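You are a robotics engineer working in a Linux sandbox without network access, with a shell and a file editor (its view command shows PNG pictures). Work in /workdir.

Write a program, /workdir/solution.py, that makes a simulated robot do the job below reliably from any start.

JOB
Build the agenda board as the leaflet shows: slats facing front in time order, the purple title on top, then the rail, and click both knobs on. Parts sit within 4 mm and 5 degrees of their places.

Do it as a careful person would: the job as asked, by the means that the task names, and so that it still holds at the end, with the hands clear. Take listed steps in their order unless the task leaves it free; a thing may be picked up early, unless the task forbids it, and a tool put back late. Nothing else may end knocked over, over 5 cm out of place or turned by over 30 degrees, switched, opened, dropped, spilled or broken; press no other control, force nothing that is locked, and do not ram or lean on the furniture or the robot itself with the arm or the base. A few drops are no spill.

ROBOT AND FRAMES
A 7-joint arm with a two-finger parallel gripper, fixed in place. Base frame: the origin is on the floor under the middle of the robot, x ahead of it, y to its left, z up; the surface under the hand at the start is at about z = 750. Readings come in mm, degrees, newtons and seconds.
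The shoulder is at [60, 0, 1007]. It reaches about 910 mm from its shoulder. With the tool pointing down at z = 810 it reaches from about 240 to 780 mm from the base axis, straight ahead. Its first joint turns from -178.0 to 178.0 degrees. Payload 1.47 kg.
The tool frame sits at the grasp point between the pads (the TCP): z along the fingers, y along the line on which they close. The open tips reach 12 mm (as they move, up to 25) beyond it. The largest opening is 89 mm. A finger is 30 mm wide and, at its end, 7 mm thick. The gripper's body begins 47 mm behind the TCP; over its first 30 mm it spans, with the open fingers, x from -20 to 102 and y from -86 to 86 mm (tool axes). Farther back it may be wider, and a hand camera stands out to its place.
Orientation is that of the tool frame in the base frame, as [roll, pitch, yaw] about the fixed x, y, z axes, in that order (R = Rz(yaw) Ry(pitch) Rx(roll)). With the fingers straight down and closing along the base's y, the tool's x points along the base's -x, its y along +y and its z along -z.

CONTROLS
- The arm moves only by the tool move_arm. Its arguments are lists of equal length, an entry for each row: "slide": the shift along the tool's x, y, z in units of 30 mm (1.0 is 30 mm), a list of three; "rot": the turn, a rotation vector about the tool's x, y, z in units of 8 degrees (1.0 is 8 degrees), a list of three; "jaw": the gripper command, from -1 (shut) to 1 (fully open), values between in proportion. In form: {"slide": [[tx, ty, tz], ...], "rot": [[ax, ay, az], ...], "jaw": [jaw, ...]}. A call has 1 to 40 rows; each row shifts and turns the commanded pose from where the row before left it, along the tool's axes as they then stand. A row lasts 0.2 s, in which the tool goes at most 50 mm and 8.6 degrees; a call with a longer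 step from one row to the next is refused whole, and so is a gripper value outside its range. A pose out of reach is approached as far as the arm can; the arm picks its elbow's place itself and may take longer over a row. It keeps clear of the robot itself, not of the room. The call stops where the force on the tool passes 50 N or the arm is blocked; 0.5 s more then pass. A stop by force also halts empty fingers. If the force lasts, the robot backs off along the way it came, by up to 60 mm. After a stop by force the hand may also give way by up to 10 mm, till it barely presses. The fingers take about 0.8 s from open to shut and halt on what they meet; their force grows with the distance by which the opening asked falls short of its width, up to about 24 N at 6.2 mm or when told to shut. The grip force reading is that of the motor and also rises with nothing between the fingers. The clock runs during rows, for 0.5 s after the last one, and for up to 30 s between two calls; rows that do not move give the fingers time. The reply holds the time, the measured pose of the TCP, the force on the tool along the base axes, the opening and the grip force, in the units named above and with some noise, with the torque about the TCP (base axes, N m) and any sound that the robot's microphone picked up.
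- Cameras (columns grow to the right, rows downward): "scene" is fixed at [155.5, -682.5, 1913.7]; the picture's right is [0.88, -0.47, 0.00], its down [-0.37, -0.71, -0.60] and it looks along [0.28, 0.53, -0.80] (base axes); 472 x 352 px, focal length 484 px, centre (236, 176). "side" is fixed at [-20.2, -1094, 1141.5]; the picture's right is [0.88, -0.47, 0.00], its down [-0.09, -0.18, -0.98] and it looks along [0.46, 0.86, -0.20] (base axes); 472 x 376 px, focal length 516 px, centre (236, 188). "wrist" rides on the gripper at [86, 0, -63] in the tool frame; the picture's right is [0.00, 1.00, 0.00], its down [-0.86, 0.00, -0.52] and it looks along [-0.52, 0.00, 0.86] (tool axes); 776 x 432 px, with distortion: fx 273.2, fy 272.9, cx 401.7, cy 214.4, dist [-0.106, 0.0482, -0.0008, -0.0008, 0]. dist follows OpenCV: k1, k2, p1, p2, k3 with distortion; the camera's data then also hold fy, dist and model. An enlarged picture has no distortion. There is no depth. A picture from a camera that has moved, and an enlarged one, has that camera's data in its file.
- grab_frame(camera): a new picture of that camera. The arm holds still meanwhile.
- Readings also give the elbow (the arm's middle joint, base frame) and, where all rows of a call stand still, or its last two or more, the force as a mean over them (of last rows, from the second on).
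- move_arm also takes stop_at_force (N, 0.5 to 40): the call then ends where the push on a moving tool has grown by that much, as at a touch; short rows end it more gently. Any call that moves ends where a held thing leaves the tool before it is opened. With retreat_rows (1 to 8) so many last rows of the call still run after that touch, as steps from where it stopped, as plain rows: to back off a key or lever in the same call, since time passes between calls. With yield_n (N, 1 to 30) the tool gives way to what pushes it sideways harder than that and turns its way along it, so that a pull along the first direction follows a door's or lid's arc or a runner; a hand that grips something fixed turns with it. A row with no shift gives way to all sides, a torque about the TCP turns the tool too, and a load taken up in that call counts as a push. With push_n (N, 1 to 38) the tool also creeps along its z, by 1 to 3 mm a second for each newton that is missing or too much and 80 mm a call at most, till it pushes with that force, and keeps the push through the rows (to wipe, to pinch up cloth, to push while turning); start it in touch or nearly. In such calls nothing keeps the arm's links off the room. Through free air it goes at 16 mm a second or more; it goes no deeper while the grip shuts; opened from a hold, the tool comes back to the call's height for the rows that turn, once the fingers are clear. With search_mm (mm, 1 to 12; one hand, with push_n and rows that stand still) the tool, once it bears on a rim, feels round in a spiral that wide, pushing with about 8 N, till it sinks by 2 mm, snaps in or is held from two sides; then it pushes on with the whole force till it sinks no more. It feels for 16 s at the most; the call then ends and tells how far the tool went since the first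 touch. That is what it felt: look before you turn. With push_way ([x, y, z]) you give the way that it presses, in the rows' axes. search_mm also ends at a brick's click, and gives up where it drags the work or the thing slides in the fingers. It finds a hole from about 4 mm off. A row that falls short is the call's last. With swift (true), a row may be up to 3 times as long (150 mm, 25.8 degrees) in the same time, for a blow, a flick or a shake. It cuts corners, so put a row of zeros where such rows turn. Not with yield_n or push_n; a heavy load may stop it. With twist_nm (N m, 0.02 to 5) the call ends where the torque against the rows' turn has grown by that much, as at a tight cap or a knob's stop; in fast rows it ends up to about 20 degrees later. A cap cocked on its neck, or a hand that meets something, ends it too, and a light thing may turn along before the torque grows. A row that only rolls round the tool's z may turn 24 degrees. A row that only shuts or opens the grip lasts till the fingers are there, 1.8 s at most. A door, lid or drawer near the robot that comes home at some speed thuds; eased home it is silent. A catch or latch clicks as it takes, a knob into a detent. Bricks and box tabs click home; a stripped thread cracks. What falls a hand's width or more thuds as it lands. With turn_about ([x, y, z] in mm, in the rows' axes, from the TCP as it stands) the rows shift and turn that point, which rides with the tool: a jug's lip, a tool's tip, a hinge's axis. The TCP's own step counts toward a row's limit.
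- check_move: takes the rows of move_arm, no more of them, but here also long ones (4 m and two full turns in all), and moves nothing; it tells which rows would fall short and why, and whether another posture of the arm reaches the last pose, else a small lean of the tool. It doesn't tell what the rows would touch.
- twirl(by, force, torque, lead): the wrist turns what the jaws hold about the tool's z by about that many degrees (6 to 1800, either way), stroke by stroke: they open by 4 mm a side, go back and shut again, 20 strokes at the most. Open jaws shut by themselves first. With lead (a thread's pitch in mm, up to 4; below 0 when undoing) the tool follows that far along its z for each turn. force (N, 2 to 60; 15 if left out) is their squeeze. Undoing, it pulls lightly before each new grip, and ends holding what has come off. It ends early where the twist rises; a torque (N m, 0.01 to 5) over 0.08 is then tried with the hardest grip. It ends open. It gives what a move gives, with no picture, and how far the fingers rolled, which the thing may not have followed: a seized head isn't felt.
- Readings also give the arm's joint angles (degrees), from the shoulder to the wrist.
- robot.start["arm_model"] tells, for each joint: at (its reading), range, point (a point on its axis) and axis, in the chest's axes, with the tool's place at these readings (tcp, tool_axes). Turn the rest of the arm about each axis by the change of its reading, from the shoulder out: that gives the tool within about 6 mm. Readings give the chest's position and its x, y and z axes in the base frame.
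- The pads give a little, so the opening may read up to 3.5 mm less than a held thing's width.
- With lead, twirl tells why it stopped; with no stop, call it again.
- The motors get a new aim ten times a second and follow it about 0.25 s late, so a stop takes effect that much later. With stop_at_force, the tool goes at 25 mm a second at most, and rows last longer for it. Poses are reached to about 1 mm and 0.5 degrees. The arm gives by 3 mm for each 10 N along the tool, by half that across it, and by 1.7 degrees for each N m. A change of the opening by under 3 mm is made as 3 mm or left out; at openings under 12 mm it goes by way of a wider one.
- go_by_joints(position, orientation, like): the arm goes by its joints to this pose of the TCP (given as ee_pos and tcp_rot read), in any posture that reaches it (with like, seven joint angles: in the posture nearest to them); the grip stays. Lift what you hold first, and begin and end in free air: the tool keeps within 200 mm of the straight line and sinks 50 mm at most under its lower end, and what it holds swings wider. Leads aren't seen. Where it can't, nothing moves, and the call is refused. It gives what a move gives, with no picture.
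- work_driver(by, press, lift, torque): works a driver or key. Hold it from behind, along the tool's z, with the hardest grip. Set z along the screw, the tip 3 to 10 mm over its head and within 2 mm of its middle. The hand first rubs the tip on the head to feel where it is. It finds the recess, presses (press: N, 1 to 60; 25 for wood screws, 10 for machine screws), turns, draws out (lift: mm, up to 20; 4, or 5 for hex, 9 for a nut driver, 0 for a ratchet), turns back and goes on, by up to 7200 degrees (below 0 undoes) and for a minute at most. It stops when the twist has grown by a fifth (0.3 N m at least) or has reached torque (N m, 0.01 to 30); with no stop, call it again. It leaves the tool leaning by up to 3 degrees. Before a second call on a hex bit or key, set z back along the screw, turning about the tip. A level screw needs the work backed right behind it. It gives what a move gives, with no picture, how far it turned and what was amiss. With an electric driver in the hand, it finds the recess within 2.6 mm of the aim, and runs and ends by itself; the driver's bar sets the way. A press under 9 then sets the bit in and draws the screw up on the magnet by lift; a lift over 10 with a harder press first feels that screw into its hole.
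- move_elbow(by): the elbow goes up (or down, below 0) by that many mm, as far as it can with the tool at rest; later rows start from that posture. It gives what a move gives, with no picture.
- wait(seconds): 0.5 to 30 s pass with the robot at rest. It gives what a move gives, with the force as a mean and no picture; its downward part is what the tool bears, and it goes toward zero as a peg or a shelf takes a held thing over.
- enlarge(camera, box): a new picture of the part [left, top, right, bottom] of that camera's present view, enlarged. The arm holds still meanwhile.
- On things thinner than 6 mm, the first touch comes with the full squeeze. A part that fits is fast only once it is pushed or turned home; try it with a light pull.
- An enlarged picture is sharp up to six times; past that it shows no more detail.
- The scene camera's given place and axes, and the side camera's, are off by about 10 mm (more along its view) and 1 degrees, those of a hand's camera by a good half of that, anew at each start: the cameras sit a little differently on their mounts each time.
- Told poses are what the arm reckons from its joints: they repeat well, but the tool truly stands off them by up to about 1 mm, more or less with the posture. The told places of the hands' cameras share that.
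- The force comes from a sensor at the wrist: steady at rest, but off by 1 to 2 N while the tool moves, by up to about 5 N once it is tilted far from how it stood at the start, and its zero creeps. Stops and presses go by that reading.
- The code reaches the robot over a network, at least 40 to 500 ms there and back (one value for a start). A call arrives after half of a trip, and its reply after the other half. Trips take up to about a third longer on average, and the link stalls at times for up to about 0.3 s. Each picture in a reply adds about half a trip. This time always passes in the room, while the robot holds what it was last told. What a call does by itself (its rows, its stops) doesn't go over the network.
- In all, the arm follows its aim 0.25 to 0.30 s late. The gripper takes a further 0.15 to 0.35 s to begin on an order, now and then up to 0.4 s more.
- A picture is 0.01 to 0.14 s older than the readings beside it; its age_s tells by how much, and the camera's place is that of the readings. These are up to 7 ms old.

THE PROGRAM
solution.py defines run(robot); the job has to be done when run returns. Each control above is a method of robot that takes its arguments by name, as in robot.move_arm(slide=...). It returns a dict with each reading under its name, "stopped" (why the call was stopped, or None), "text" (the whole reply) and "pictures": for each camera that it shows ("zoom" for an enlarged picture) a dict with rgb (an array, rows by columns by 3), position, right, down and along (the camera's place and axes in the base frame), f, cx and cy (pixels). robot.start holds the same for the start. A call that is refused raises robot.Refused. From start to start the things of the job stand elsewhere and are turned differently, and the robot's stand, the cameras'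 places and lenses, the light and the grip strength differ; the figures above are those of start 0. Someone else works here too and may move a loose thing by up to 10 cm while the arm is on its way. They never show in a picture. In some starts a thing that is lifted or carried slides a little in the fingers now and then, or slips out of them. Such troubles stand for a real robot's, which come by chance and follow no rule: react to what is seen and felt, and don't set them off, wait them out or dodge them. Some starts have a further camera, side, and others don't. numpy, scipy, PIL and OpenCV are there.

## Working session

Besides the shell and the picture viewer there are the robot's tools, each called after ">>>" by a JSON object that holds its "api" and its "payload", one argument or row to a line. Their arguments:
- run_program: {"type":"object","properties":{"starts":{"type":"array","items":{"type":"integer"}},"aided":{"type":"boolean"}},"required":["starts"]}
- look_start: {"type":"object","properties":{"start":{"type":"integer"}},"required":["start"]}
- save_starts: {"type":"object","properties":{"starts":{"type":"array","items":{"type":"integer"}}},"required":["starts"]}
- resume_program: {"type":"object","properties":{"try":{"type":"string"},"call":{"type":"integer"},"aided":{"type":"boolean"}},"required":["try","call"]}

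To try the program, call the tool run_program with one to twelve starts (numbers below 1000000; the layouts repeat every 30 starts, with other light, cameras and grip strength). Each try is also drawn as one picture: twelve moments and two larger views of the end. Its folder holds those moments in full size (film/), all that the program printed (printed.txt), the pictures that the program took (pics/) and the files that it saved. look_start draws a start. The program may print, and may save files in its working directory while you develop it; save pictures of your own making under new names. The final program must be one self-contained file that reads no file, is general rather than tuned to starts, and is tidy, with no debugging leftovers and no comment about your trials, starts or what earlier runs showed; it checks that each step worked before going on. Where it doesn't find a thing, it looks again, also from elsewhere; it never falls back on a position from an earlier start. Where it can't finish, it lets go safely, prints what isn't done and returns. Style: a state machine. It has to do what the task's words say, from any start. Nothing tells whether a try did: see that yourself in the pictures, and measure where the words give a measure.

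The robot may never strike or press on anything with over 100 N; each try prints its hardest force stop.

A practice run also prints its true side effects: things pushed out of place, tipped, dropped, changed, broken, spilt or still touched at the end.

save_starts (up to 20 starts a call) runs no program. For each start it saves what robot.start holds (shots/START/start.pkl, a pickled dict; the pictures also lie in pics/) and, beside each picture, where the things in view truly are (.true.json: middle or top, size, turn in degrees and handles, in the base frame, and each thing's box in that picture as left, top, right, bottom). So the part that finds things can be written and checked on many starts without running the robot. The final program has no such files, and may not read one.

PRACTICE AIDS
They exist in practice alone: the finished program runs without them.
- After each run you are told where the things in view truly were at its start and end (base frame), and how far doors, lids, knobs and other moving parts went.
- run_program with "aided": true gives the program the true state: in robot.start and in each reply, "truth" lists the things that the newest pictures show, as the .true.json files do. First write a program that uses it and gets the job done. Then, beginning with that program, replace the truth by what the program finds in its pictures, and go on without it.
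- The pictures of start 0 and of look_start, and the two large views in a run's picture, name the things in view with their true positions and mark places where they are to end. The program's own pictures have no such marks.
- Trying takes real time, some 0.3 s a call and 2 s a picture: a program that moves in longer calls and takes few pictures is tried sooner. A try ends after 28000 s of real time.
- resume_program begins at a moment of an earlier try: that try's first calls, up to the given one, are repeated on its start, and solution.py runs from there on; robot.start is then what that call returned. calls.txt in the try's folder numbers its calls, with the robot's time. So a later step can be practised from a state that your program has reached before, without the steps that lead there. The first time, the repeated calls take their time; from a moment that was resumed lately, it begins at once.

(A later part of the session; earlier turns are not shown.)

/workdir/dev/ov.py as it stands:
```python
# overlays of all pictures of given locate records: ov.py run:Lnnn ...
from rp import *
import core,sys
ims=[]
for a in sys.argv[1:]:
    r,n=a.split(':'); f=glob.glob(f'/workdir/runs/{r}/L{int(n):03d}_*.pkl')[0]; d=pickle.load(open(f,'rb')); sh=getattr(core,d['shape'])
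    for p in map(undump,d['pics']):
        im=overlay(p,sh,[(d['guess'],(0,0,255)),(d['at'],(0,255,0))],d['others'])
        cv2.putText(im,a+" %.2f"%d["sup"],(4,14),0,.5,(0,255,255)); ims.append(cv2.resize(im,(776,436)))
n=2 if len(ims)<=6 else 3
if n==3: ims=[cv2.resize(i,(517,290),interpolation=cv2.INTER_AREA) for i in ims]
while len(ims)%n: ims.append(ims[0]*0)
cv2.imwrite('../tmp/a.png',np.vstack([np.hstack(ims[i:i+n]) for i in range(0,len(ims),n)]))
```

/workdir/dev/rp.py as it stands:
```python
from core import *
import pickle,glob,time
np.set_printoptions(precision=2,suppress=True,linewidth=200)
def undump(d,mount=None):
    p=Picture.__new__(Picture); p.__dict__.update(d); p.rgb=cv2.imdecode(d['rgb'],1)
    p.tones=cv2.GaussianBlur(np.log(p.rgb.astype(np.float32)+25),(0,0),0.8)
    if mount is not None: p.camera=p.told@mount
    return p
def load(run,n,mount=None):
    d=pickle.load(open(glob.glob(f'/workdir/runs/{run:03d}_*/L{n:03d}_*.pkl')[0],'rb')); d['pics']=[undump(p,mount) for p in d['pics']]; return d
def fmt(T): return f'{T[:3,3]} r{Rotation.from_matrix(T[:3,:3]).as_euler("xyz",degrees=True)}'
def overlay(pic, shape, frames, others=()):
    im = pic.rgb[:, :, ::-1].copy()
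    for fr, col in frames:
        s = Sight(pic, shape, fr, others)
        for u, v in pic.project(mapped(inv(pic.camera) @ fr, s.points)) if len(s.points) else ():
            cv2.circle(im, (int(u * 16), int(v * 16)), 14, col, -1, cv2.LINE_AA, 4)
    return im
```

>>> {"api": "run_program", "payload": {
  "starts": [175,182,183,184,185,186,187,188,189,190,191,192]
}}

```text
start 175: the program ran to its end; ended at 668 s after 364 calls; force stops 0; side effects: none; picture: runs/045_start175/film.png
truly, at the start (base frame, mm): agenda plinth middle [476.0, 178.0, 768.0], turned 152.0 degrees; grooved post middle [674.0, -88.0, 864.0], turned -122.0 degrees; grooved post middle [642.0, -138.0, 864.0], turned 58.0 degrees; blue slat middle [592.0, 417.0, 768.0], turned -87.0 degrees; teal slat middle [694.0, 422.0, 768.0], turned -87.0 degrees; green slat middle [524.0, 414.0, 768.0], turned -87.0 degrees; yellow slat middle [626.0, 419.0, 768.0], turned -87.0 degrees; orange slat middle [490.0, 412.0, 768.0], turned -87.0 degrees; red slat middle [660.0, 421.0, 768.0], turned -87.0 degrees; purple slat middle [558.0, 416.0, 768.0], turned -87.0 degrees; top rail middle [489.0, -109.0, 768.0], turned -106.0 degrees; black knob middle [565.0, -161.0, 763.0], turned -90.0 degrees; black knob middle [605.0, -208.0, 763.0], turned 89.0 degrees; slat rack middle [592.0, 417.0, 757.0], turned -87.0 degrees
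truly, at the end (base frame, mm): agenda plinth middle [476.0, 178.0, 768.0], turned 152.0 degrees; grooved post middle [569.0, 128.0, 866.0], turned 152.0 degrees; grooved post middle [382.0, 228.0, 866.0], turned -28.0 degrees; blue slat middle [476.0, 178.0, 798.0], turned 152.0 degrees; teal slat middle [476.0, 178.0, 822.0], turned 152.0 degrees; green slat middle [476.0, 178.0, 846.0], turned 152.0 degrees; yellow slat middle [476.0, 178.0, 870.0], turned 152.0 degrees; orange slat middle [476.0, 178.0, 894.0], turned 152.0 degrees; red slat middle [476.0, 178.0, 918.0], turned 152.0 degrees; purple slat middle [475.0, 178.0, 942.0], turned 152.0 degrees; top rail middle [475.0, 178.0, 959.0], turned 152.0 degrees; black knob middle [573.0, 126.0, 976.0], turned -148.0 degrees; black knob middle [378.0, 230.0, 976.0], turned 32.0 degrees; slat rack middle [597.0, 418.0, 757.0], turned -87.0 degrees
GAUGE: the orange slipped out
The agenda board is built.

start 182: the program ran to its end; ended at 597 s after 346 calls; force stops 0; side effects: none; picture: runs/045_start182/film.png
truly, at the start (base frame, mm): agenda plinth middle [621.0, 288.0, 768.0], turned -177.0 degrees; grooved post middle [661.0, 163.0, 864.0], turned -54.0 degrees; grooved post middle [696.0, 115.0, 864.0], turned 126.0 degrees; blue slat middle [473.0, 511.0, 768.0], turned -113.0 degrees; teal slat middle [566.0, 471.0, 768.0], turned -113.0 degrees; green slat middle [410.0, 538.0, 768.0], turned -113.0 degrees; yellow slat middle [504.0, 497.0, 768.0], turned -113.0 degrees; orange slat middle [379.0, 551.0, 768.0], turned -113.0 degrees; red slat middle [535.0, 484.0, 768.0], turned -113.0 degrees; purple slat middle [441.0, 524.0, 768.0], turned -113.0 degrees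; top rail middle [576.0, 19.0, 768.0], turned -90.0 degrees; black knob middle [682.0, 9.0, 763.0], turned 89.0 degrees; black knob middle [735.0, -103.0, 763.0], turned -110.0 degrees; rail rest middle [576.0, 19.0, 757.0], turned -90.0 degrees; red plug middle [598.0, -185.0, 756.0], turned -90.0 degrees; post block middle [679.0, 139.0, 768.0], turned -54.0 degrees
truly, at the end (base frame, mm): agenda plinth middle [621.0, 288.0, 768.0], turned -177.0 degrees; grooved post middle [515.0, 282.0, 866.0], turned 3.0 degrees; grooved post middle [726.0, 295.0, 866.0], turned -177.0 degrees; blue slat middle [621.0, 288.0, 798.0], turned -177.0 degrees; teal slat middle [621.0, 288.0, 822.0], turned -177.0 degrees; green slat middle [621.0, 288.0, 846.0], turned -177.0 degrees; yellow slat middle [621.0, 289.0, 870.0], turned -177.0 degrees; orange slat middle [621.0, 288.0, 894.0], turned -177.0 degrees; red slat middle [621.0, 288.0, 918.0], turned -177.0 degrees; purple slat middle [621.0, 288.0, 942.0], turned -177.0 degrees; top rail middle [620.0, 288.0, 959.0], turned -176.0 degrees; black knob middle [511.0, 282.0, 976.0], turned 92.0 degrees; black knob middle [730.0, 295.0, 976.0], turned -32.0 degrees; slat rack middle [472.0, 511.0, 757.0], turned -113.0 degrees; post block middle [679.0, 139.0, 768.0], turned -54.0 degrees; rail rest middle [576.0, 19.0, 757.0], turned -90.0 degrees
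The agenda board is built.

start 183: the program ran to its end; ended at 627 s after 369 calls; force stops 0; side effects: none; picture: runs/045_start183/film.png
truly, at the start (base frame, mm): agenda plinth middle [555.0, 265.0, 768.0], turned -22.0 degrees; grooved post middle [687.0, 45.0, 864.0], turned -94.0 degrees; grooved post middle [683.0, -15.0, 864.0], turned 86.0 degrees; blue slat middle [496.0, 510.0, 768.0], turned -104.0 degrees; teal slat middle [595.0, 486.0, 768.0], turned -104.0 degrees; green slat middle [430.0, 526.0, 768.0], turned -104.0 degrees; yellow slat middle [529.0, 502.0, 768.0], turned -104.0 degrees; orange slat middle [397.0, 534.0, 768.0], turned -104.0 degrees; red slat middle [562.0, 494.0, 768.0], turned -104.0 degrees; purple slat middle [463.0, 518.0, 768.0], turned -104.0 degrees; top rail middle [534.0, -62.0, 768.0], turned -115.0 degrees; black knob middle [705.0, -117.0, 763.0], turned -83.0 degrees; black knob middle [786.0, -171.0, 763.0], turned 67.0 degrees; rail rest middle [534.0, -62.0, 757.0], turned -115.0 degrees
truly, at the end (base frame, mm): agenda plinth middle [555.0, 265.0, 768.0], turned -22.0 degrees; grooved post middle [653.0, 225.0, 866.0], turned 158.0 degrees; grooved post middle [456.0, 305.0, 866.0], turned -22.0 degrees; blue slat middle [554.0, 266.0, 798.0], turned -22.0 degrees; teal slat middle [556.0, 265.0, 822.0], turned -22.0 degrees; green slat middle [554.0, 266.0, 846.0], turned -22.0 degrees; yellow slat middle [555.0, 265.0, 870.0], turned -22.0 degrees; orange slat middle [554.0, 266.0, 894.0], turned -22.0 degrees; red slat middle [555.0, 265.0, 918.0], turned -22.0 degrees; purple slat middle [554.0, 265.0, 942.0], turned -22.0 degrees; top rail middle [555.0, 265.0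, 959.0], turned 158.0 degrees; black knob middle [657.0, 224.0, 976.0], turned -90.0 degrees; black knob middle [452.0, 307.0, 976.0], turned 60.0 degrees; slat rack middle [496.0, 510.0, 757.0], turned -104.0 degrees; rail rest middle [534.0, -62.0, 757.0], turned -115.0 degrees
PICK: the hand did not get to the knob
FIND: the knob was not found
The agenda board is built.

start 184: the program ran to its end; ended at 596 s after 324 calls; force stops 0; side effects: none; picture: runs/045_start184/film.png
truly, at the start (base frame, mm): agenda plinth middle [586.0, 166.0, 768.0], turned 171.0 degrees; grooved post middle [696.0, -10.0, 864.0], turned -86.0 degrees; grooved post middle [700.0, -70.0, 864.0], turned 94.0 degrees; blue slat middle [492.0, 364.0, 768.0], turned -94.0 degrees; teal slat middle [594.0, 357.0, 768.0], turned -94.0 degrees; green slat middle [425.0, 368.0, 768.0], turned -94.0 degrees; yellow slat middle [526.0, 361.0, 768.0], turned -94.0 degrees; orange slat middle [391.0, 370.0, 768.0], turned -94.0 degrees; red slat middle [560.0, 359.0, 768.0], turned -94.0 degrees; purple slat middle [458.0, 366.0, 768.0], turned -94.0 degrees; top rail middle [558.0, -119.0, 768.0], turned -59.0 degrees; black knob middle [762.0, -184.0, 763.0], turned 96.0 degrees; black knob middle [768.0, -293.0, 763.0], turned 69.0 degrees; rail rest middle [558.0, -119.0, 757.0], turned -59.0 degrees; post block middle [698.0, -40.0, 768.0], turned -86.0 degrees
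truly, at the end (base frame, mm): agenda plinth middle [586.0, 166.0, 768.0], turned 171.0 degrees; grooved post middle [481.0, 182.0, 866.0], turned -8.0 degrees; grooved post middle [691.0, 150.0, 866.0], turned 171.0 degrees; blue slat middle [586.0, 166.0, 798.0], turned 171.0 degrees; teal slat middle [587.0, 166.0, 822.0], turned 171.0 degrees; green slat middle [586.0, 166.0, 846.0], turned 171.0 degrees; yellow slat middle [586.0, 166.0, 870.0], turned 171.0 degrees; orange slat middle [587.0, 166.0, 894.0], turned 171.0 degrees; red slat middle [586.0, 166.0, 918.0], turned 171.0 degrees; purple slat middle [587.0, 166.0, 942.0], turned 171.0 degrees; top rail middle [586.0, 166.0, 959.0], turned -9.0 degrees; black knob middle [476.0, 183.0, 976.0], turned 103.0 degrees; black knob middle [696.0, 149.0, 976.0], turned 106.0 degrees; slat rack middle [493.0, 364.0, 757.0], turned -94.0 degrees
FIND: the knob was not found
The agenda board is built.

start 185: the program ran to its end; ended at 586 s after 345 calls; force stops 0; side effects: none; picture: runs/045_start185/film.png
truly, at the start (base frame, mm): agenda plinth middle [483.0, 118.0, 768.0], turned 134.0 degrees; grooved post middle [683.0, -11.0, 864.0], turned -55.0 degrees; grooved post middle [717.0, -60.0, 864.0], turned 125.0 degrees; blue slat middle [618.0, 388.0, 768.0], turned -90.0 degrees; teal slat middle [720.0, 388.0, 768.0], turned -90.0 degrees; green slat middle [550.0, 388.0, 768.0], turned -90.0 degrees; yellow slat middle [652.0, 388.0, 768.0], turned -90.0 degrees; orange slat middle [516.0, 388.0, 768.0], turned -90.0 degrees; red slat middle [686.0, 388.0, 768.0], turned -90.0 degrees; purple slat middle [584.0, 388.0, 768.0], turned -90.0 degrees; top rail middle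 [524.0, -187.0, 768.0], turned -113.0 degrees; black knob middle [775.0, -135.0, 763.0], turned -8.0 degrees; black knob middle [708.0, -222.0, 763.0], turned 102.0 degrees
truly, at the end (base frame, mm): agenda plinth middle [483.0, 118.0, 768.0], turned 134.0 degrees; grooved post middle [409.0, 195.0, 866.0], turned -46.0 degrees; grooved post middle [556.0, 41.0, 866.0], turned 134.0 degrees; blue slat middle [483.0, 118.0, 798.0], turned 134.0 degrees; teal slat middle [483.0, 118.0, 822.0], turned 134.0 degrees; green slat middle [483.0, 118.0, 846.0], turned 134.0 degrees; yellow slat middle [484.0, 118.0, 870.0], turned 134.0 degrees; orange slat middle [483.0, 118.0, 894.0], turned 134.0 degrees; red slat middle [483.0, 118.0, 918.0], turned 134.0 degrees; purple slat middle [483.0, 118.0, 942.0], turned 134.0 degrees; top rail middle [482.0, 118.0, 959.0], turned 134.0 degrees; black knob middle [406.0, 199.0, 976.0], turned -39.0 degrees; black knob middle [559.0, 38.0, 976.0], turned 70.0 degrees; slat rack middle [619.0, 388.0, 757.0], turned -90.0 degrees
The agenda board is built.

start 186: the program ran to its end; ended at 721 s after 382 calls; force stops 0; side effects: none; picture: runs/045_start186/film.png
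truly, at the start (base frame, mm): agenda plinth middle [566.0, 149.0, 768.0], turned 59.0 degrees; grooved post middle [789.0, 5.0, 864.0], turned -107.0 degrees; grooved post middle [772.0, -52.0, 864.0], turned 73.0 degrees; blue slat middle [524.0, 438.0, 768.0], turned -83.0 degrees; teal slat middle [625.0, 451.0, 768.0], turned -83.0 degrees; green slat middle [457.0, 429.0, 768.0], turned -83.0 degrees; yellow slat middle [558.0, 443.0, 768.0], turned -83.0 degrees; orange slat middle [423.0, 425.0, 768.0], turned -83.0 degrees; red slat middle [592.0, 447.0, 768.0], turned -83.0 degrees; purple slat middle [490.0, 434.0, 768.0], turned -83.0 degrees; top rail middle [576.0, -159.0, 768.0], turned -104.0 degrees; black knob middle [678.0, -219.0, 763.0], turned 54.0 degrees; black knob middle [674.0, -269.0, 763.0], turned 119.0 degrees; slat rack middle [524.0, 438.0, 757.0], turned -83.0 degrees
truly, at the end (base frame, mm): agenda plinth middle [566.0, 149.0, 768.0], turned 59.0 degrees; grooved post middle [620.0, 239.0, 866.0], turned -121.0 degrees; grooved post middle [510.0, 58.0, 866.0], turned 58.0 degrees; blue slat middle [566.0, 148.0, 798.0], turned 59.0 degrees; teal slat middle [566.0, 149.0, 822.0], turned 59.0 degrees; green slat middle [566.0, 148.0, 846.0], turned 59.0 degrees; yellow slat middle [566.0, 149.0, 870.0], turned 59.0 degrees; orange slat middle [566.0, 149.0, 894.0], turned 59.0 degrees; red slat middle [566.0, 149.0, 918.0], turned 59.0 degrees; purple slat middle [566.0, 149.0, 942.0], turned 59.0 degrees; top rail middle [566.0, 148.0, 959.0], turned 59.0 degrees; black knob middle [623.0, 243.0, 976.0], turned -172.0 degrees; black knob middle [508.0, 54.0, 976.0], turned -152.0 degrees; rail rest middle [576.0, -159.0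, 757.0], turned -104.0 degrees; post block middle [781.0, -23.0, 768.0], turned -107.0 degrees
CARRY: the arm was stopped on its way
GAUGE: the red slipped out
The agenda board is built.

start 187: the program ran to its end; ended at 710 s after 402 calls; force stops 0; side effects: none; picture: runs/045_start187/film.png
truly, at the start (base frame, mm): agenda plinth middle [616.0, 170.0, 768.0], turned -7.0 degrees; grooved post middle [626.0, 22.0, 864.0], turned -78.0 degrees; grooved post middle [638.0, -37.0, 864.0], turned 102.0 degrees; blue slat middle [571.0, 426.0, 768.0], turned -90.0 degrees; teal slat middle [673.0, 426.0, 768.0], turned -90.0 degrees; green slat middle [503.0, 426.0, 768.0], turned -90.0 degrees; yellow slat middle [605.0, 426.0, 768.0], turned -90.0 degrees; orange slat middle [469.0, 426.0, 768.0], turned -90.0 degrees; red slat middle [639.0, 426.0, 768.0], turned -90.0 degrees; purple slat middle [537.0, 426.0, 768.0], turned -90.0 degrees; top rail middle [464.0, -169.0, 768.0], turned -63.0 degrees; black knob middle [570.0, -209.0, 763.0], turned 99.0 degrees; black knob middle [738.0, -196.0, 763.0], turned 74.0 degrees; rail rest middle [464.0, -169.0, 757.0], turned -63.0 degrees; post block middle [632.0, -7.0, 768.0], turned -78.0 degrees
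truly, at the end (base frame, mm): agenda plinth middle [616.0, 170.0, 768.0], turned -7.0 degrees; grooved post middle [721.0, 158.0, 866.0], turned 173.0 degrees; grooved post middle [510.0, 182.0, 866.0], turned -7.0 degrees; blue slat middle [616.0, 170.0, 798.0], turned -7.0 degrees; teal slat middle [615.0, 170.0, 822.0], turned -7.0 degrees; green slat middle [616.0, 170.0, 846.0], turned -7.0 degrees; yellow slat middle [616.0, 170.0, 870.0], turned -7.0 degrees; orange slat middle [616.0, 170.0, 894.0], turned -7.0 degrees; red slat middle [616.0, 170.0, 918.0], turned -7.0 degrees; purple slat middle [616.0, 170.0, 942.0], turned -7.0 degrees; top rail middle [615.0, 169.0, 959.0], turned -7.0 degrees; black knob middle [725.0, 157.0, 976.0], turned 107.0 degrees; black knob middle [506.0, 182.0, 976.0], turned 71.0 degrees; post block middle [632.0, -7.0, 768.0], turned -78.0 degrees; rail rest middle [464.0, -169.0, 757.0], turned -63.0 degrees
CARRY: the arm was stopped on its way
CARRY: the arm was stopped on its way
The agenda board is built.

start 188: the program ran to its end; ended at 900 s after 466 calls; force stops 0; side effects: none; picture: runs/045_start188/film.png
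truly, at the start (base frame, mm): agenda plinth middle [520.0, 138.0, 768.0], turned 18.0 degrees; grooved post middle [660.0, -36.0, 864.0], turned -74.0 degrees; grooved post middle [676.0, -94.0, 864.0], turned 106.0 degrees; blue slat middle [538.0, 456.0, 768.0], turned -92.0 degrees; teal slat middle [640.0, 452.0, 768.0], turned -92.0 degrees; green slat middle [470.0, 458.0, 768.0], turned -92.0 degrees; yellow slat middle [572.0, 455.0, 768.0], turned -92.0 degrees; orange slat middle [436.0, 459.0, 768.0], turned -92.0 degrees; red slat middle [606.0, 453.0, 768.0], turned -92.0 degrees; purple slat middle [504.0, 457.0, 768.0], turned -92.0 degrees; top rail middle [504.0, -145.0, 768.0], turned -105.0 degrees; black knob middle [629.0, -161.0, 763.0], turned 114.0 degrees; black knob middle [685.0, -230.0, 763.0], turned -168.0 degrees; rail rest middle [504.0, -145.0, 757.0], turned -105.0 degrees; post block middle [668.0, -65.0, 768.0], turned -74.0 degrees
truly, at the end (base frame, mm): agenda plinth middle [520.0, 138.0, 768.0], turned 18.0 degrees; grooved post middle [419.0, 106.0, 866.0], turned 18.0 degrees; grooved post middle [621.0, 170.0, 866.0], turned -163.0 degrees; blue slat middle [520.0, 138.0, 798.0], turned 18.0 degrees; teal slat middle [521.0, 139.0, 822.0], turned 17.0 degrees; green slat middle [521.0, 138.0, 846.0], turned 18.0 degrees; yellow slat middle [521.0, 139.0, 870.0], turned 17.0 degrees; orange slat middle [521.0, 138.0, 894.0], turned 17.0 degrees; red slat middle [521.0, 139.0, 918.0], turned 17.0 degrees; purple slat middle [521.0, 138.0, 942.0], turned 17.0 degrees; top rail middle [519.0, 138.0, 959.0], turned 17.0 degrees; black knob middle [625.0, 171.0, 976.0], turned 116.0 degrees; black knob middle [415.0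, 105.0, 976.0], turned -121.0 degrees; rail rest middle [504.0, -145.0, 757.0], turned -105.0 degrees; post block middle [668.0, -65.0, 768.0], turned -74.0 degrees
CARRY: the arm was stopped on its way
CARRY: the arm was stopped on its way
The agenda board is built.

start 189: the program ran to its end; ended at 525 s after 324 calls; force stops 0; side effects: none; picture: runs/045_start189/film.png
truly, at the start (base frame, mm): agenda plinth middle [423.0, 35.0, 768.0], turned -161.0 degrees; grooved post middle [632.0, 4.0, 864.0], turned -61.0 degrees; grooved post middle [661.0, -49.0, 864.0], turned 119.0 degrees; blue slat middle [557.0, 377.0, 768.0], turned -78.0 degrees; teal slat middle [657.0, 398.0, 768.0], turned -78.0 degrees; green slat middle [491.0, 364.0, 768.0], turned -78.0 degrees; yellow slat middle [591.0, 384.0, 768.0], turned -78.0 degrees; orange slat middle [458.0, 357.0, 768.0], turned -78.0 degrees; red slat middle [624.0, 391.0, 768.0], turned -78.0 degrees; purple slat middle [524.0, 371.0, 768.0], turned -78.0 degrees; top rail middle [548.0, -265.0, 768.0], turned -91.0 degrees; black knob middle [695.0, -249.0, 763.0], turned 80.0 degrees; black knob middle [765.0, -204.0, 763.0], turned 102.0 degrees; post block middle [646.0, -23.0, 768.0], turned -61.0 degrees; rail rest middle [548.0, -265.0, 757.0], turned -91.0 degrees
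truly, at the end (base frame, mm): agenda plinth middle [423.0, 35.0, 768.0], turned -161.0 degrees; grooved post middle [323.0, 0.0, 866.0], turned 19.0 degrees; grooved post middle [523.0, 69.0, 866.0], turned -161.0 degrees; blue slat middle [423.0, 34.0, 798.0], turned -161.0 degrees; teal slat middle [423.0, 35.0, 822.0], turned -161.0 degrees; green slat middle [424.0, 35.0, 846.0], turned -161.0 degrees; yellow slat middle [423.0, 34.0, 870.0], turned -161.0 degrees; orange slat middle [423.0, 35.0, 894.0], turned -161.0 degrees; red slat middle [423.0, 35.0, 918.0], turned -161.0 degrees; purple slat middle [424.0, 35.0, 942.0], turned -161.0 degrees; top rail middle [422.0, 35.0, 959.0], turned 19.0 degrees; black knob middle [527.0, 71.0, 976.0], turned 115.0 degrees; black knob middle [319.0, -1.0, 976.0], turned -179.0 degrees
The agenda board is built.

start 190: the program ran to its end; ended at 554 s after 341 calls; force stops 0; side effects: none; picture: runs/045_start190/film.png
truly, at the start (base frame, mm): agenda plinth middle [567.0, 171.0, 768.0], turned 3.0 degrees; grooved post middle [778.0, -58.0, 864.0], turned -114.0 degrees; grooved post middle [753.0, -113.0, 864.0], turned 66.0 degrees; blue slat middle [571.0, 354.0, 768.0], turned -91.0 degrees; teal slat middle [673.0, 353.0, 768.0], turned -91.0 degrees; green slat middle [503.0, 355.0, 768.0], turned -91.0 degrees; yellow slat middle [605.0, 354.0, 768.0], turned -91.0 degrees; orange slat middle [469.0, 356.0, 768.0], turned -91.0 degrees; red slat middle [639.0, 353.0, 768.0], turned -91.0 degrees; purple slat middle [537.0, 355.0, 768.0], turned -91.0 degrees; top rail middle [559.0, -197.0, 768.0], turned -86.0 degrees; black knob middle [725.0, -221.0, 763.0], turned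 114.0 degrees; black knob middle [642.0, -305.0, 763.0], turned 113.0 degrees; rail rest middle [559.0, -197.0, 757.0], turned -86.0 degrees
truly, at the end (base frame, mm): agenda plinth middle [567.0, 171.0, 768.0], turned 3.0 degrees; grooved post middle [461.0, 167.0, 866.0], turned 3.0 degrees; grooved post middle [673.0, 176.0, 866.0], turned -177.0 degrees; blue slat middle [567.0, 171.0, 798.0], turned 2.0 degrees; teal slat middle [567.0, 171.0, 822.0], turned 2.0 degrees; green slat middle [567.0, 172.0, 846.0], turned 2.0 degrees; yellow slat middle [568.0, 171.0, 870.0], turned 3.0 degrees; orange slat middle [567.0, 171.0, 894.0], turned 3.0 degrees; red slat middle [567.0, 172.0, 918.0], turned 2.0 degrees; purple slat middle [567.0, 171.0, 942.0], turned 3.0 degrees; top rail middle [566.0, 171.0, 959.0], turned 2.0 degrees; black knob middle [677.0, 176.0, 976.0], turned 132.0 degrees; black knob middle [457.0, 166.0, 976.0], turned 146.0 degrees; rail rest middle [559.0, -197.0, 757.0], turned -86.0 degrees; slat rack middle [573.0, 354.0, 757.0], turned -91.0 degrees
The agenda board is built.

start 191: the program ran to its end; ended at 573 s after 322 calls; force stops 0; side effects: none; picture: runs/045_start191/film.png
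truly, at the start (base frame, mm): agenda plinth middle [580.0, 23.0, 768.0], turned 179.0 degrees; grooved post middle [621.0, -119.0, 864.0], turned -70.0 degrees; grooved post middle [642.0, -175.0, 864.0], turned 110.0 degrees; blue slat middle [621.0, 350.0, 768.0], turned -92.0 degrees; teal slat middle [723.0, 347.0, 768.0], turned -92.0 degrees; green slat middle [553.0, 353.0, 768.0], turned -92.0 degrees; yellow slat middle [655.0, 349.0, 768.0], turned -92.0 degrees; orange slat middle [519.0, 354.0, 768.0], turned -92.0 degrees; red slat middle [689.0, 348.0, 768.0], turned -92.0 degrees; purple slat middle [587.0, 352.0, 768.0], turned -92.0 degrees; top rail middle [430.0, -265.0, 768.0], turned -103.0 degrees; black knob middle [611.0, -304.0, 763.0], turned 98.0 degrees; black knob middle [602.0, -400.0, 763.0], turned 126.0 degrees; rail rest middle [430.0, -265.0, 757.0], turned -103.0 degrees; post block middle [631.0, -147.0, 768.0], turned -70.0 degrees
truly, at the end (base frame, mm): agenda plinth middle [580.0, 23.0, 768.0], turned 179.0 degrees; grooved post middle [474.0, 25.0, 866.0], turned -1.0 degrees; grooved post middle [686.0, 21.0, 866.0], turned 179.0 degrees; blue slat middle [581.0, 23.0, 798.0], turned 179.0 degrees; teal slat middle [581.0, 23.0, 822.0], turned 179.0 degrees; green slat middle [581.0, 23.0, 846.0], turned 179.0 degrees; yellow slat middle [581.0, 23.0, 870.0], turned 179.0 degrees; orange slat middle [581.0, 23.0, 894.0], turned 179.0 degrees; red slat middle [581.0, 23.0, 918.0], turned 179.0 degrees; purple slat middle [581.0, 23.0, 942.0], turned 179.0 degrees; top rail middle [579.0, 23.0, 959.0], turned -1.0 degrees; black knob middle [470.0, 25.0, 976.0], turned 127.0 degrees; black knob middle [690.0, 21.0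, 976.0], turned 154.0 degrees; post block middle [631.0, -147.0, 768.0], turned -70.0 degrees
The agenda board is built.

start 192: the program ran to its end; ended at 583 s after 323 calls; force stops 0; side effects: none; picture: runs/045_start192/film.png
truly, at the start (base frame, mm): agenda plinth middle [584.0, 53.0, 768.0], turned 146.0 degrees; grooved post middle [816.0, -168.0, 864.0], turned -124.0 degrees; grooved post middle [782.0, -217.0, 864.0], turned 56.0 degrees; blue slat middle [614.0, 303.0, 768.0], turned -88.0 degrees; teal slat middle [716.0, 306.0, 768.0], turned -88.0 degrees; green slat middle [546.0, 301.0, 768.0], turned -88.0 degrees; yellow slat middle [648.0, 304.0, 768.0], turned -88.0 degrees; orange slat middle [512.0, 300.0, 768.0], turned -88.0 degrees; red slat middle [682.0, 305.0, 768.0], turned -88.0 degrees; purple slat middle [580.0, 302.0, 768.0], turned -88.0 degrees; top rail middle [489.0, -212.0, 768.0], turned -97.0 degrees; black knob middle [589.0, -253.0, 763.0], turned 86.0 degrees; black knob middle [665.0, -393.0, 763.0], turned 1.0 degrees; slat rack middle [614.0, 303.0, 757.0], turned -88.0 degrees
truly, at the end (base frame, mm): agenda plinth middle [584.0, 53.0, 768.0], turned 146.0 degrees; grooved post middle [496.0, 112.0, 866.0], turned -34.0 degrees; grooved post middle [673.0, -6.0, 866.0], turned 146.0 degrees; blue slat middle [585.0, 53.0, 798.0], turned 146.0 degrees; teal slat middle [584.0, 54.0, 822.0], turned 146.0 degrees; green slat middle [584.0, 53.0, 846.0], turned 146.0 degrees; yellow slat middle [585.0, 53.0, 870.0], turned 146.0 degrees; orange slat middle [584.0, 53.0, 894.0], turned 146.0 degrees; red slat middle [584.0, 53.0, 918.0], turned 146.0 degrees; purple slat middle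 [584.0, 53.0, 942.0], turned 146.0 degrees; top rail middle [583.0, 53.0, 959.0], turned -34.0 degrees; black knob middle [493.0, 114.0, 976.0], turned 83.0 degrees; black knob middle [676.0, -8.0, 976.0], turned -3.0 degrees; slat rack middle [614.0, 303.0, 757.0], turned -88.0 degrees
The agenda board is built.
```

```bash
cd /workdir/dev; python3 scan.py '045_*' | cut -c1-220; for s in 175 183 186 187 188; do echo "--- $s"; grep -n -B2 -E '^!!' ../runs/045_start$s/log.txt | cut -c1-260; done
```

```text
045_start175 elbow12 PICK orange:#190  stopped in row 7: the held thing left the tool;  | !!GAUGE the orange slipped out | INSERT knob:L119=0.55 | INSERT knob:L127=0.58 | INSERT knob:L128 d[0,0,-4] r[0,0,0]
045_start182 elbow7 PLAN teal hop
045_start183 elbow10 PLAN blue hop | PLAN knob hop | !!PICK the hand did not get to the knob | !!FIND the knob was not found
045_start184 elbow4 !!FIND the knob was not found
045_start185 elbow11 CHECK red:L072=0.52
045_start186 elbow4 CARRY post:#56 thud | CARRY post:#57  stopped in row 1: the held thing left the tool;  | !!CARRY the arm was stopped on its way | GAUGE teal:L069=0.38 | GAUGE teal:L070 d[0,-1,14] r[0,0,0] | PICK red:
045_start187 elbow5 CARRY post:#28  stopped in row 3: the held thing left the tool;  | !!CARRY the arm was stopped on its way | PICK blue:L090=0.52 | CARRY teal:#134  stopped in row 2: the held thing left the tool;  | !!
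045_start188 elbow11 PLAN teal hop | PLAN yellow hop | CARRY orange:#220  stopped in row 4: the held thing left the tool;  | !!CARRY the arm was stopped on its way | PLAN red hop | CARRY purple:#322  stopped in row 5: th
045_start189 elbow10 INSERT knob:L112=0.57
045_start190 elbow8 PLAN teal hop
045_start191 elbow4 RELEASE post:L025=0.58
045_start192 elbow3 
--- 175
390-   #190 359.1 move7 12 [494.0, 420.6, 821.2] [179.9, -20.0, 92.7] F[0.4, -0.1, -0.5] w0.0 j[46, 29, -6, 107, 33, 36, -77] e[194, 132, 1238]  stopped in row 7: the held thing left the tool; the commanded pose is 
391-== GAUGE orange call 190 real 400
392:!! TROUBLE GAUGE the orange slipped out
--- 183
669-  L106_KNOB sup 0.68 d [-0.76  1.22 -0.04] r [-0. -0. -0.] at [ 781.22 -271.13  749.95] r[ -0.  -0. -75.] 0.2s
670-   #333 565.2 move16 4 [776.1, -259.0, 842.0] [179.7, -54.9, -74.7] F[-0.3, -0.2, 0.2] w33.3 j[4, 59, -24, 67, -46, 44, 101] e[337, 1, 1116]  stopped in row 7: the force on the tool changed by as much as was aske
671:!! TROUBLE PICK the hand did not get to the knob
--
678-   #337 enlarge [336, 112, 466, 184] (436, 776, 3) f1600.7
679-  L107_KNOB sup 0.49 d [ 1.02 -7.06  0.03] r [-0. -0.  0.] at [ 787.3  -271.17  750.02] r[-0.  0. -0.] 0.2s
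680:!! TROUBLE FIND the knob was not found
--- 186
123-   #56 122.4 move3  [702.2, -52.0, 1032.5] [180.0, -20.2, -16.5] F[0.5, 0.0, -0.1] w23.2 j[30, 22, -41, 90, 14, 54, 4] e[205, 45, 1263] thud 
124-   #57 123.1 move8  [696.9, -52.5, 1032.0] [179.9, -20.2, -17.1] F[0.6, -0.2, 0.4] w0.0 j[31, 21, -42, 91, 13, 53, 5] e[200, 44, 1266]  stopped in row 1: the held thing left the tool; the commanded pose is 
125:!! TROUBLE CARRY the arm was stopped on its way
--
541-   #244 472.1 move7 12 [591.7, 455.4, 821.8] [179.8, -20.2, 97.7] F[-0.1, 0.8, -0.2] w0.0 j[32, 48, 6, 75, 17, 49, -72] e[272, 138, 1164]  stopped in row 7: the held thing left the tool; the commanded pose is 
542-== GAUGE red call 244 real 499
543:!! TROUBLE GAUGE the red slipped out
--- 187
71-  route [array([ 567.,  -35., 1033.]), array([591.,  92., 998.]), array([661.,  92., 998.])] 0.2s
72-   #28 76.0 move3  [567.2, -35.3, 1032.8] [179.8, -19.7, -78.6] F[0.0, 0.0, 0.1] w0.0 j[-52, 6, 60, 104, -26, 73, 93] e[131, -18, 1296]  stopped in row 3: the held thing left the tool; the commanded pose is 
73:!! TROUBLE CARRY the arm was stopped on its way
--
344-  route [array([671., 433., 872.]), array([ 588.,  165., 1066.]), array([ 606.,  170., 1016.])] 0.1s
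345-   #134 260.5 move2  [671.3, 433.1, 873.2] [175.7, -19.9, 90.3] F[-0.1, 0.3, 0.3] w0.0 j[27, 54, 9, 57, 9, 55, -63] e[295, 128, 1138]  stopped in row 2: the held thing left the tool; the commanded pose is 
346:!! TROUBLE CARRY the arm was stopped on its way
--- 188
456-  route [array([ 528.,  209., 1015.]), array([ 528.,  139., 1015.])] 0.0s
457-   #220 418.5 move14  [461.0, 383.6, 875.8] [-179.7, -19.5, -61.8] F[-0.7, 0.1, 0.1] w0.0 j[14, 36, 47, 95, -44, 76, 136] e[244, 86, 1225]  stopped in row 4: the held thing left the tool; the commanded pose is 
458:!! TROUBLE CARRY the arm was stopped on its way
--
720-  route [array([ 529.,  210., 1013.]), array([ 529.,  140., 1013.])] 0.0s
721-   #322 621.8 move14  [511.8, 372.8, 881.2] [-179.9, -20.1, -57.8] F[-0.9, 0.0, 0.0] w0.0 j[30, 32, 21, 90, -32, 70, 121] e[221, 116, 1229]  stopped in row 5: the held thing left the tool; the commanded pose is 
722:!! TROUBLE CARRY the arm was stopped on its way
```

```bash
cd /workdir/dev; sed -n '640,720p' ../runs/045_start183/log.txt | cut -c1-230
```

```text
   #318 543.2 move3  [595.9, 141.4, 1032.3] [-180.0, -36.2, 14.7] F[-0.5, -0.2, -0.4] w88.8 j[43, -8, -28, 129, -9, 22, 6] e[81, -14, 1304]  
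   #319 544.1 move1  [593.3, 141.0, 1034.9] [-179.9, -34.8, 14.7] F[-0.3, -0.4, -0.4] w88.8 j[43, -8, -27, 128, -8, 24, 6] e[80, -15, 1304]  
   #320 enlarge [221, 95, 350, 195] (436, 776, 3) f1123.8
   #321 enlarge [201, 147, 407, 378] (436, 776, 3) f486.9
  L101_PLINTH sup 0.99 d [-0.45 -0.12 -0.04] r [-0.01 -0.   -0.05] at [554.83 265.33 750.  ] r[ -0.01  -0.   -22.25] 0.3s
  L102_KNOB sup 0.88 d [-1.37 -0.01  0.06] r [ 0.02 -0.05 -0.  ] at [658.4 223.2 963.6] r[  0.02  -0.05 157.8 ] 0.7s
== FIND knob call 321 real 546
  route [array([ 552., -216., 1037.])] 0.0s
   #322 548.1 move9  [551.4, -215.2, 1035.5] [179.9, -30.0, -23.5] F[-0.1, -0.3, -0.4] w88.8 j[21, -12, -43, 126, -15, 33, 11] e[53, -41, 1302]  
   #323 enlarge [337, 111, 467, 183] (436, 776, 3) f1599.0
  L103_KNOB sup 0.38 d [14.51 -9.12  0.  ] r [-0.01 -0.    0.  ] at [ 678.51 -274.12  750.  ] r[-0.01 -0.    0.  ] 0.1s
  route [array([ 564., -391., 1037.])] 0.0s
   #324 550.2 move5  [564.4, -391.7, 1036.1] [180.0, -29.7, -37.6] F[-0.4, -1.1, -0.3] w88.8 j[10, 17, -53, 103, 23, 38, -15] e[182, -21, 1278]  
   #325 enlarge [337, 111, 466, 183] (436, 776, 3) f1608.0
  L104_KNOB sup 0.41 d [ 16.56 -11.63  -0.01] r [ 0.01 -0.    0.  ] at [ 677.56 -477.63  749.99] r[ 0.01 -0.   -0.  ] 0.5s
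  route [array([ 663., -228., 1037.])] 0.0s
   #326 552.3 move5  [662.7, -226.9, 1036.3] [-179.9, -29.9, -21.0] F[-0.1, -0.6, -0.2] w88.8 j[20, 16, -45, 102, 19, 37, -12] e[183, 5, 1278]  
   #327 enlarge [337, 111, 467, 183] (436, 776, 3) f1599.0
  L105_KNOB sup 0.56 d [ 2.24 -1.18 -0.  ] r [-0.  0.  0.] at [ 780.24 -272.18  750.  ] r[-0.  0. -0.] 0.4s
== PLAN knob call 327 real 553
   #328 grab_frame  (432, 776, 3) f273.2
  grasp [-13.75   0.    36.63] r[180. -55.   0.] lean 0.0 direct False
== PICK knob call 328 real 560
   #329 558.2 move1  [661.9, -227.9, 1036.4] [-179.8, -29.9, -20.7] F[-0.2, -0.4, -0.5] w33.3 j[20, 16, -45, 102, 19, 38, -12] e[182, 4, 1278]  
  route [array([ 777., -259.,  862.])] 0.1s
   #330 560.9 move10  [775.3, -259.1, 862.0] [179.9, -55.0, -75.0] F[-0.2, -0.8, 0.2] w33.3 j[27, 80, -70, 70, 22, 39, 67] e[342, 88, 1042]  
   ?? text out of reach, approached as far as the arm can: row 1
   #331 562.8 move0  [775.8, -258.5, 861.6] [179.9, -54.9, -74.8] F[0.0, -0.4, -0.7] w33.3 j[4, 57, -24, 68, -46, 45, 100] e[333, 0, 1126]  
   #332 enlarge [335, 278, 465, 350] (436, 776, 3) f1568.3
  L106_KNOB sup 0.68 d [-0.76  1.22 -0.04] r [-0. -0. -0.] at [ 781.22 -271.13  749.95] r[ -0.  -0. -75.] 0.2s
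   #333 565.2 move16 4 [776.1, -259.0, 842.0] [179.7, -54.9, -74.7] F[-0.3, -0.2, 0.2] w33.3 j[4, 59, -24, 67, -46, 44, 101] e[337, 1, 1116]  stopped in row 7: the force on the tool changed by as much as was aske
!! TROUBLE PICK the hand did not get to the knob
== RECOVER knob call 333 real 566
   #334 566.2 move1  [775.9, -259.0, 861.4] [179.8, -54.9, -74.7] F[0.1, -0.5, -0.4] w33.3 j[5, 57, -24, 68, -46, 45, 100] e[333, 1, 1126]  
== FIND knob call 334 real 567
   #335 567.8 move1  [775.8, -259.2, 861.5] [179.8, -54.9, -74.8] F[-0.1, -0.5, -0.6] w88.8 j[5, 57, -24, 68, -46, 45, 100] e[333, 1, 1126]  
  route [array([ 665., -229., 1037.])] 0.1s
   #336 570.5 move10  [665.0, -230.2, 1037.0] [-179.9, -30.0, -20.6] F[0.0, -0.9, -0.3] w88.8 j[-33, 13, 13, 102, -4, 36, 3] e[162, -52, 1282]  
   #337 enlarge [336, 112, 466, 184] (436, 776, 3) f1600.7
  L107_KNOB sup 0.49 d [ 1.02 -7.06  0.03] r [-0. -0.  0.] at [ 787.3  -271.17  750.02] r[-0.  0. -0.] 0.2s
!! TROUBLE FIND the knob was not found
== RECOVER knob call 337 real 570
== SURVEY knob call 337 real 570
  route [array([ 522., -305., 1164.])] 0.0s
   #338 572.8 move6  [520.6, -305.5, 1163.3] [-179.6, -28.1, -33.5] F[-0.1, -0.5, -0.7] w88.8 j[-40, -6, 6, 102, 1, 56, -1] e[79, -9, 1304]  
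   #339 grab_frame  (432, 776, 3) f273.2
  route [array([ 357.,   26., 1162.])] 0.0s
   #340 576.2 move10  [356.2, 25.5, 1163.3] [-180.0, -30.0, 5.1] F[-0.1, -0.2, -0.4] w88.8 j[-14, -58, 9, 138, 14, 71, -14] e[-154, 61, 1204]  
   #341 grab_frame  (432, 776, 3) f273.2
  route [array([ 523.,  371., 1164.])] 0.0s
   #342 579.1 move10  [523.1, 369.7, 1166.0] [-179.8, -27.3, 38.5] F[-0.5, 0.1, -0.5] w88.8 j[-7, 4, 48, 92, -3, 59, 2] e[118, 32, 1297]  
   #343 grab_frame  (432, 776, 3) f273.2
  spot black (790,-175,0) (667,-463,0) (799,-409,0) (649,167,0) (763,-466,0) 2.5s
== FIND knob call 343 real 580
  route [array([ 683., -117., 1038.])] 0.0s
   #344 584.9 move14  [682.4, -117.2, 1037.2] [-179.9, -28.6, -10.4] F[-0.2, -0.1, -0.7] w88.8 j[-32, 11, 23, 104, -7, 38, 4] e[159, -38, 1285]  
   #345 enlarge [366, 111, 496, 184] (436, 776, 3) f1574.2
  L108_KNOB sup 0.75 d [-4.45  3.34 -0.08] r [0.01 0.01 0.  ] at [ 785.55 -171.66  749.92] r[0.01 0.01 0.  ] 0.4s
== PLAN knob call 345 real 583
   #346 grab_frame  (432, 776, 3) f273.2
  grasp [ 0.    0.   31.12] r[180. -20.   0.] lean 0.0 direct True
== PICK knob call 346 real 590
   #347 590.8 move1  [682.6, -117.2, 1036.9] [-179.9, -28.6, -10.4] F[0.1, -0.3, -0.4] w42.3 j[-32, 11, 23, 104, -7, 38, 4] e[159, -38, 1285]  
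  route [array([ 786., -172.,  826.])] 0.0s
   #348 593.6 move7  [784.8, -171.6, 825.3] [180.0, -20.0, -15.0] F[0.1, -0.4, -0.6] w42.3 j[-22, 51, 13, 72, -17, 38, 11] e[306, -87, 1150]  
   #349 enlarge [336, 224, 465, 311] (436, 776, 3) f1339.1
  L109_KNOB sup 0.81 d [ 0.32 -0.07 -0.34] r [-0.04 -0.   -0.  ] at [ 785.71 -171.38  749.58] r[  0.01  -0.04 -15.  ] 0.2s
   #350 596.7 move10 4 [785.4, -170.7, 780.5] [179.9, -20.0, -15.0] F[0.1, -0.3, -0.3] w42.3 j[-21, 56, 12, 72, -17, 34, 11] e[316, -89, 1130]  
   #351 599.5 move1  [785.4, -170.8, 780.6] [179.9, -20.0, -15.0] F[-0.4, -0.2, 1.3] w24.4 j[-21, 56, 12, 72, -17, 34, 12] e[316, -89, 1130]  
   #352 602.1 move10 12 [784.8, -171.3, 824.8] [-179.9, -19.7, -15.0] F[0.1, -0.4, -0.5] w24.4 j[-22, 52, 13, 72, -16, 39, 10] e[307, -87, 1149]  
== GAUGE knob call 352 real 599
   #353 enlarge [334, 256, 464, 367] (436, 776, 3) f1019.6
  L110_KNOB sup 0.75 d [-0.3   0.14  0.  ] r [0.08 0.   0.  ] at [ 784.89 -170.93  793.78] r[  0.12   0.26 -15.01] 0.1s
  L111_KNOB sup 0.79 d [ 0.    0.11 -0.76] r [ 0.08 -0.   -0.  ] at [ 785.19 -170.97  794.53] r[  0.12   0.26 -15.01] 0.2s
  L112_KNOB sup 0.81 d [0.14 0.24 0.  ] r [ 0.03  0.   -0.  ] at [ 784.83 -170.9   793.83] r[  0.04   0.31 -15.03] 0.2s
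== CARRY knob call 353 real 600
  route [array([ 427.,  318., 1064.]), array([ 427.,  318., 1014.])] 0.1s
   #354 607.1 move17  [426.5, 316.4, 1064.5] [179.8, -19.8, -22.2] F[0.3, -0.2, -0.4] w24.4 j[8, -7, 38, 110, -15, 69, 74] e[62, 33, 1303]  
   #355 608.1 move2  [425.6, 317.8, 1015.1] [179.9, -19.9, -22.0] F[0.1, -0.3, -0.2] w24.4 j[8, -5, 39, 117, -18, 61, 77] e[69, 35, 1303]  
== INSERT knob call 355 real 604
   #356 enlarge [335, 170, 465, 366] (436, 776, 3) f589.2
```

```bash
cd /workdir/dev; python3 ov.py 045_start183:103 045_start183:104 045_start183:105 045_start183:106 045_start183:107 045_start183:108; grep -n 'spot black' ../runs/045_start183/log.txt
```

```text
36:  spot black (709,-118,0) (664,-265,0) (661,-466,0) (778,-271,0) (421,272,0) 0.8s
692:  spot black (790,-175,0) (667,-463,0) (799,-409,0) (649,167,0) (763,-466,0) 2.5s
```

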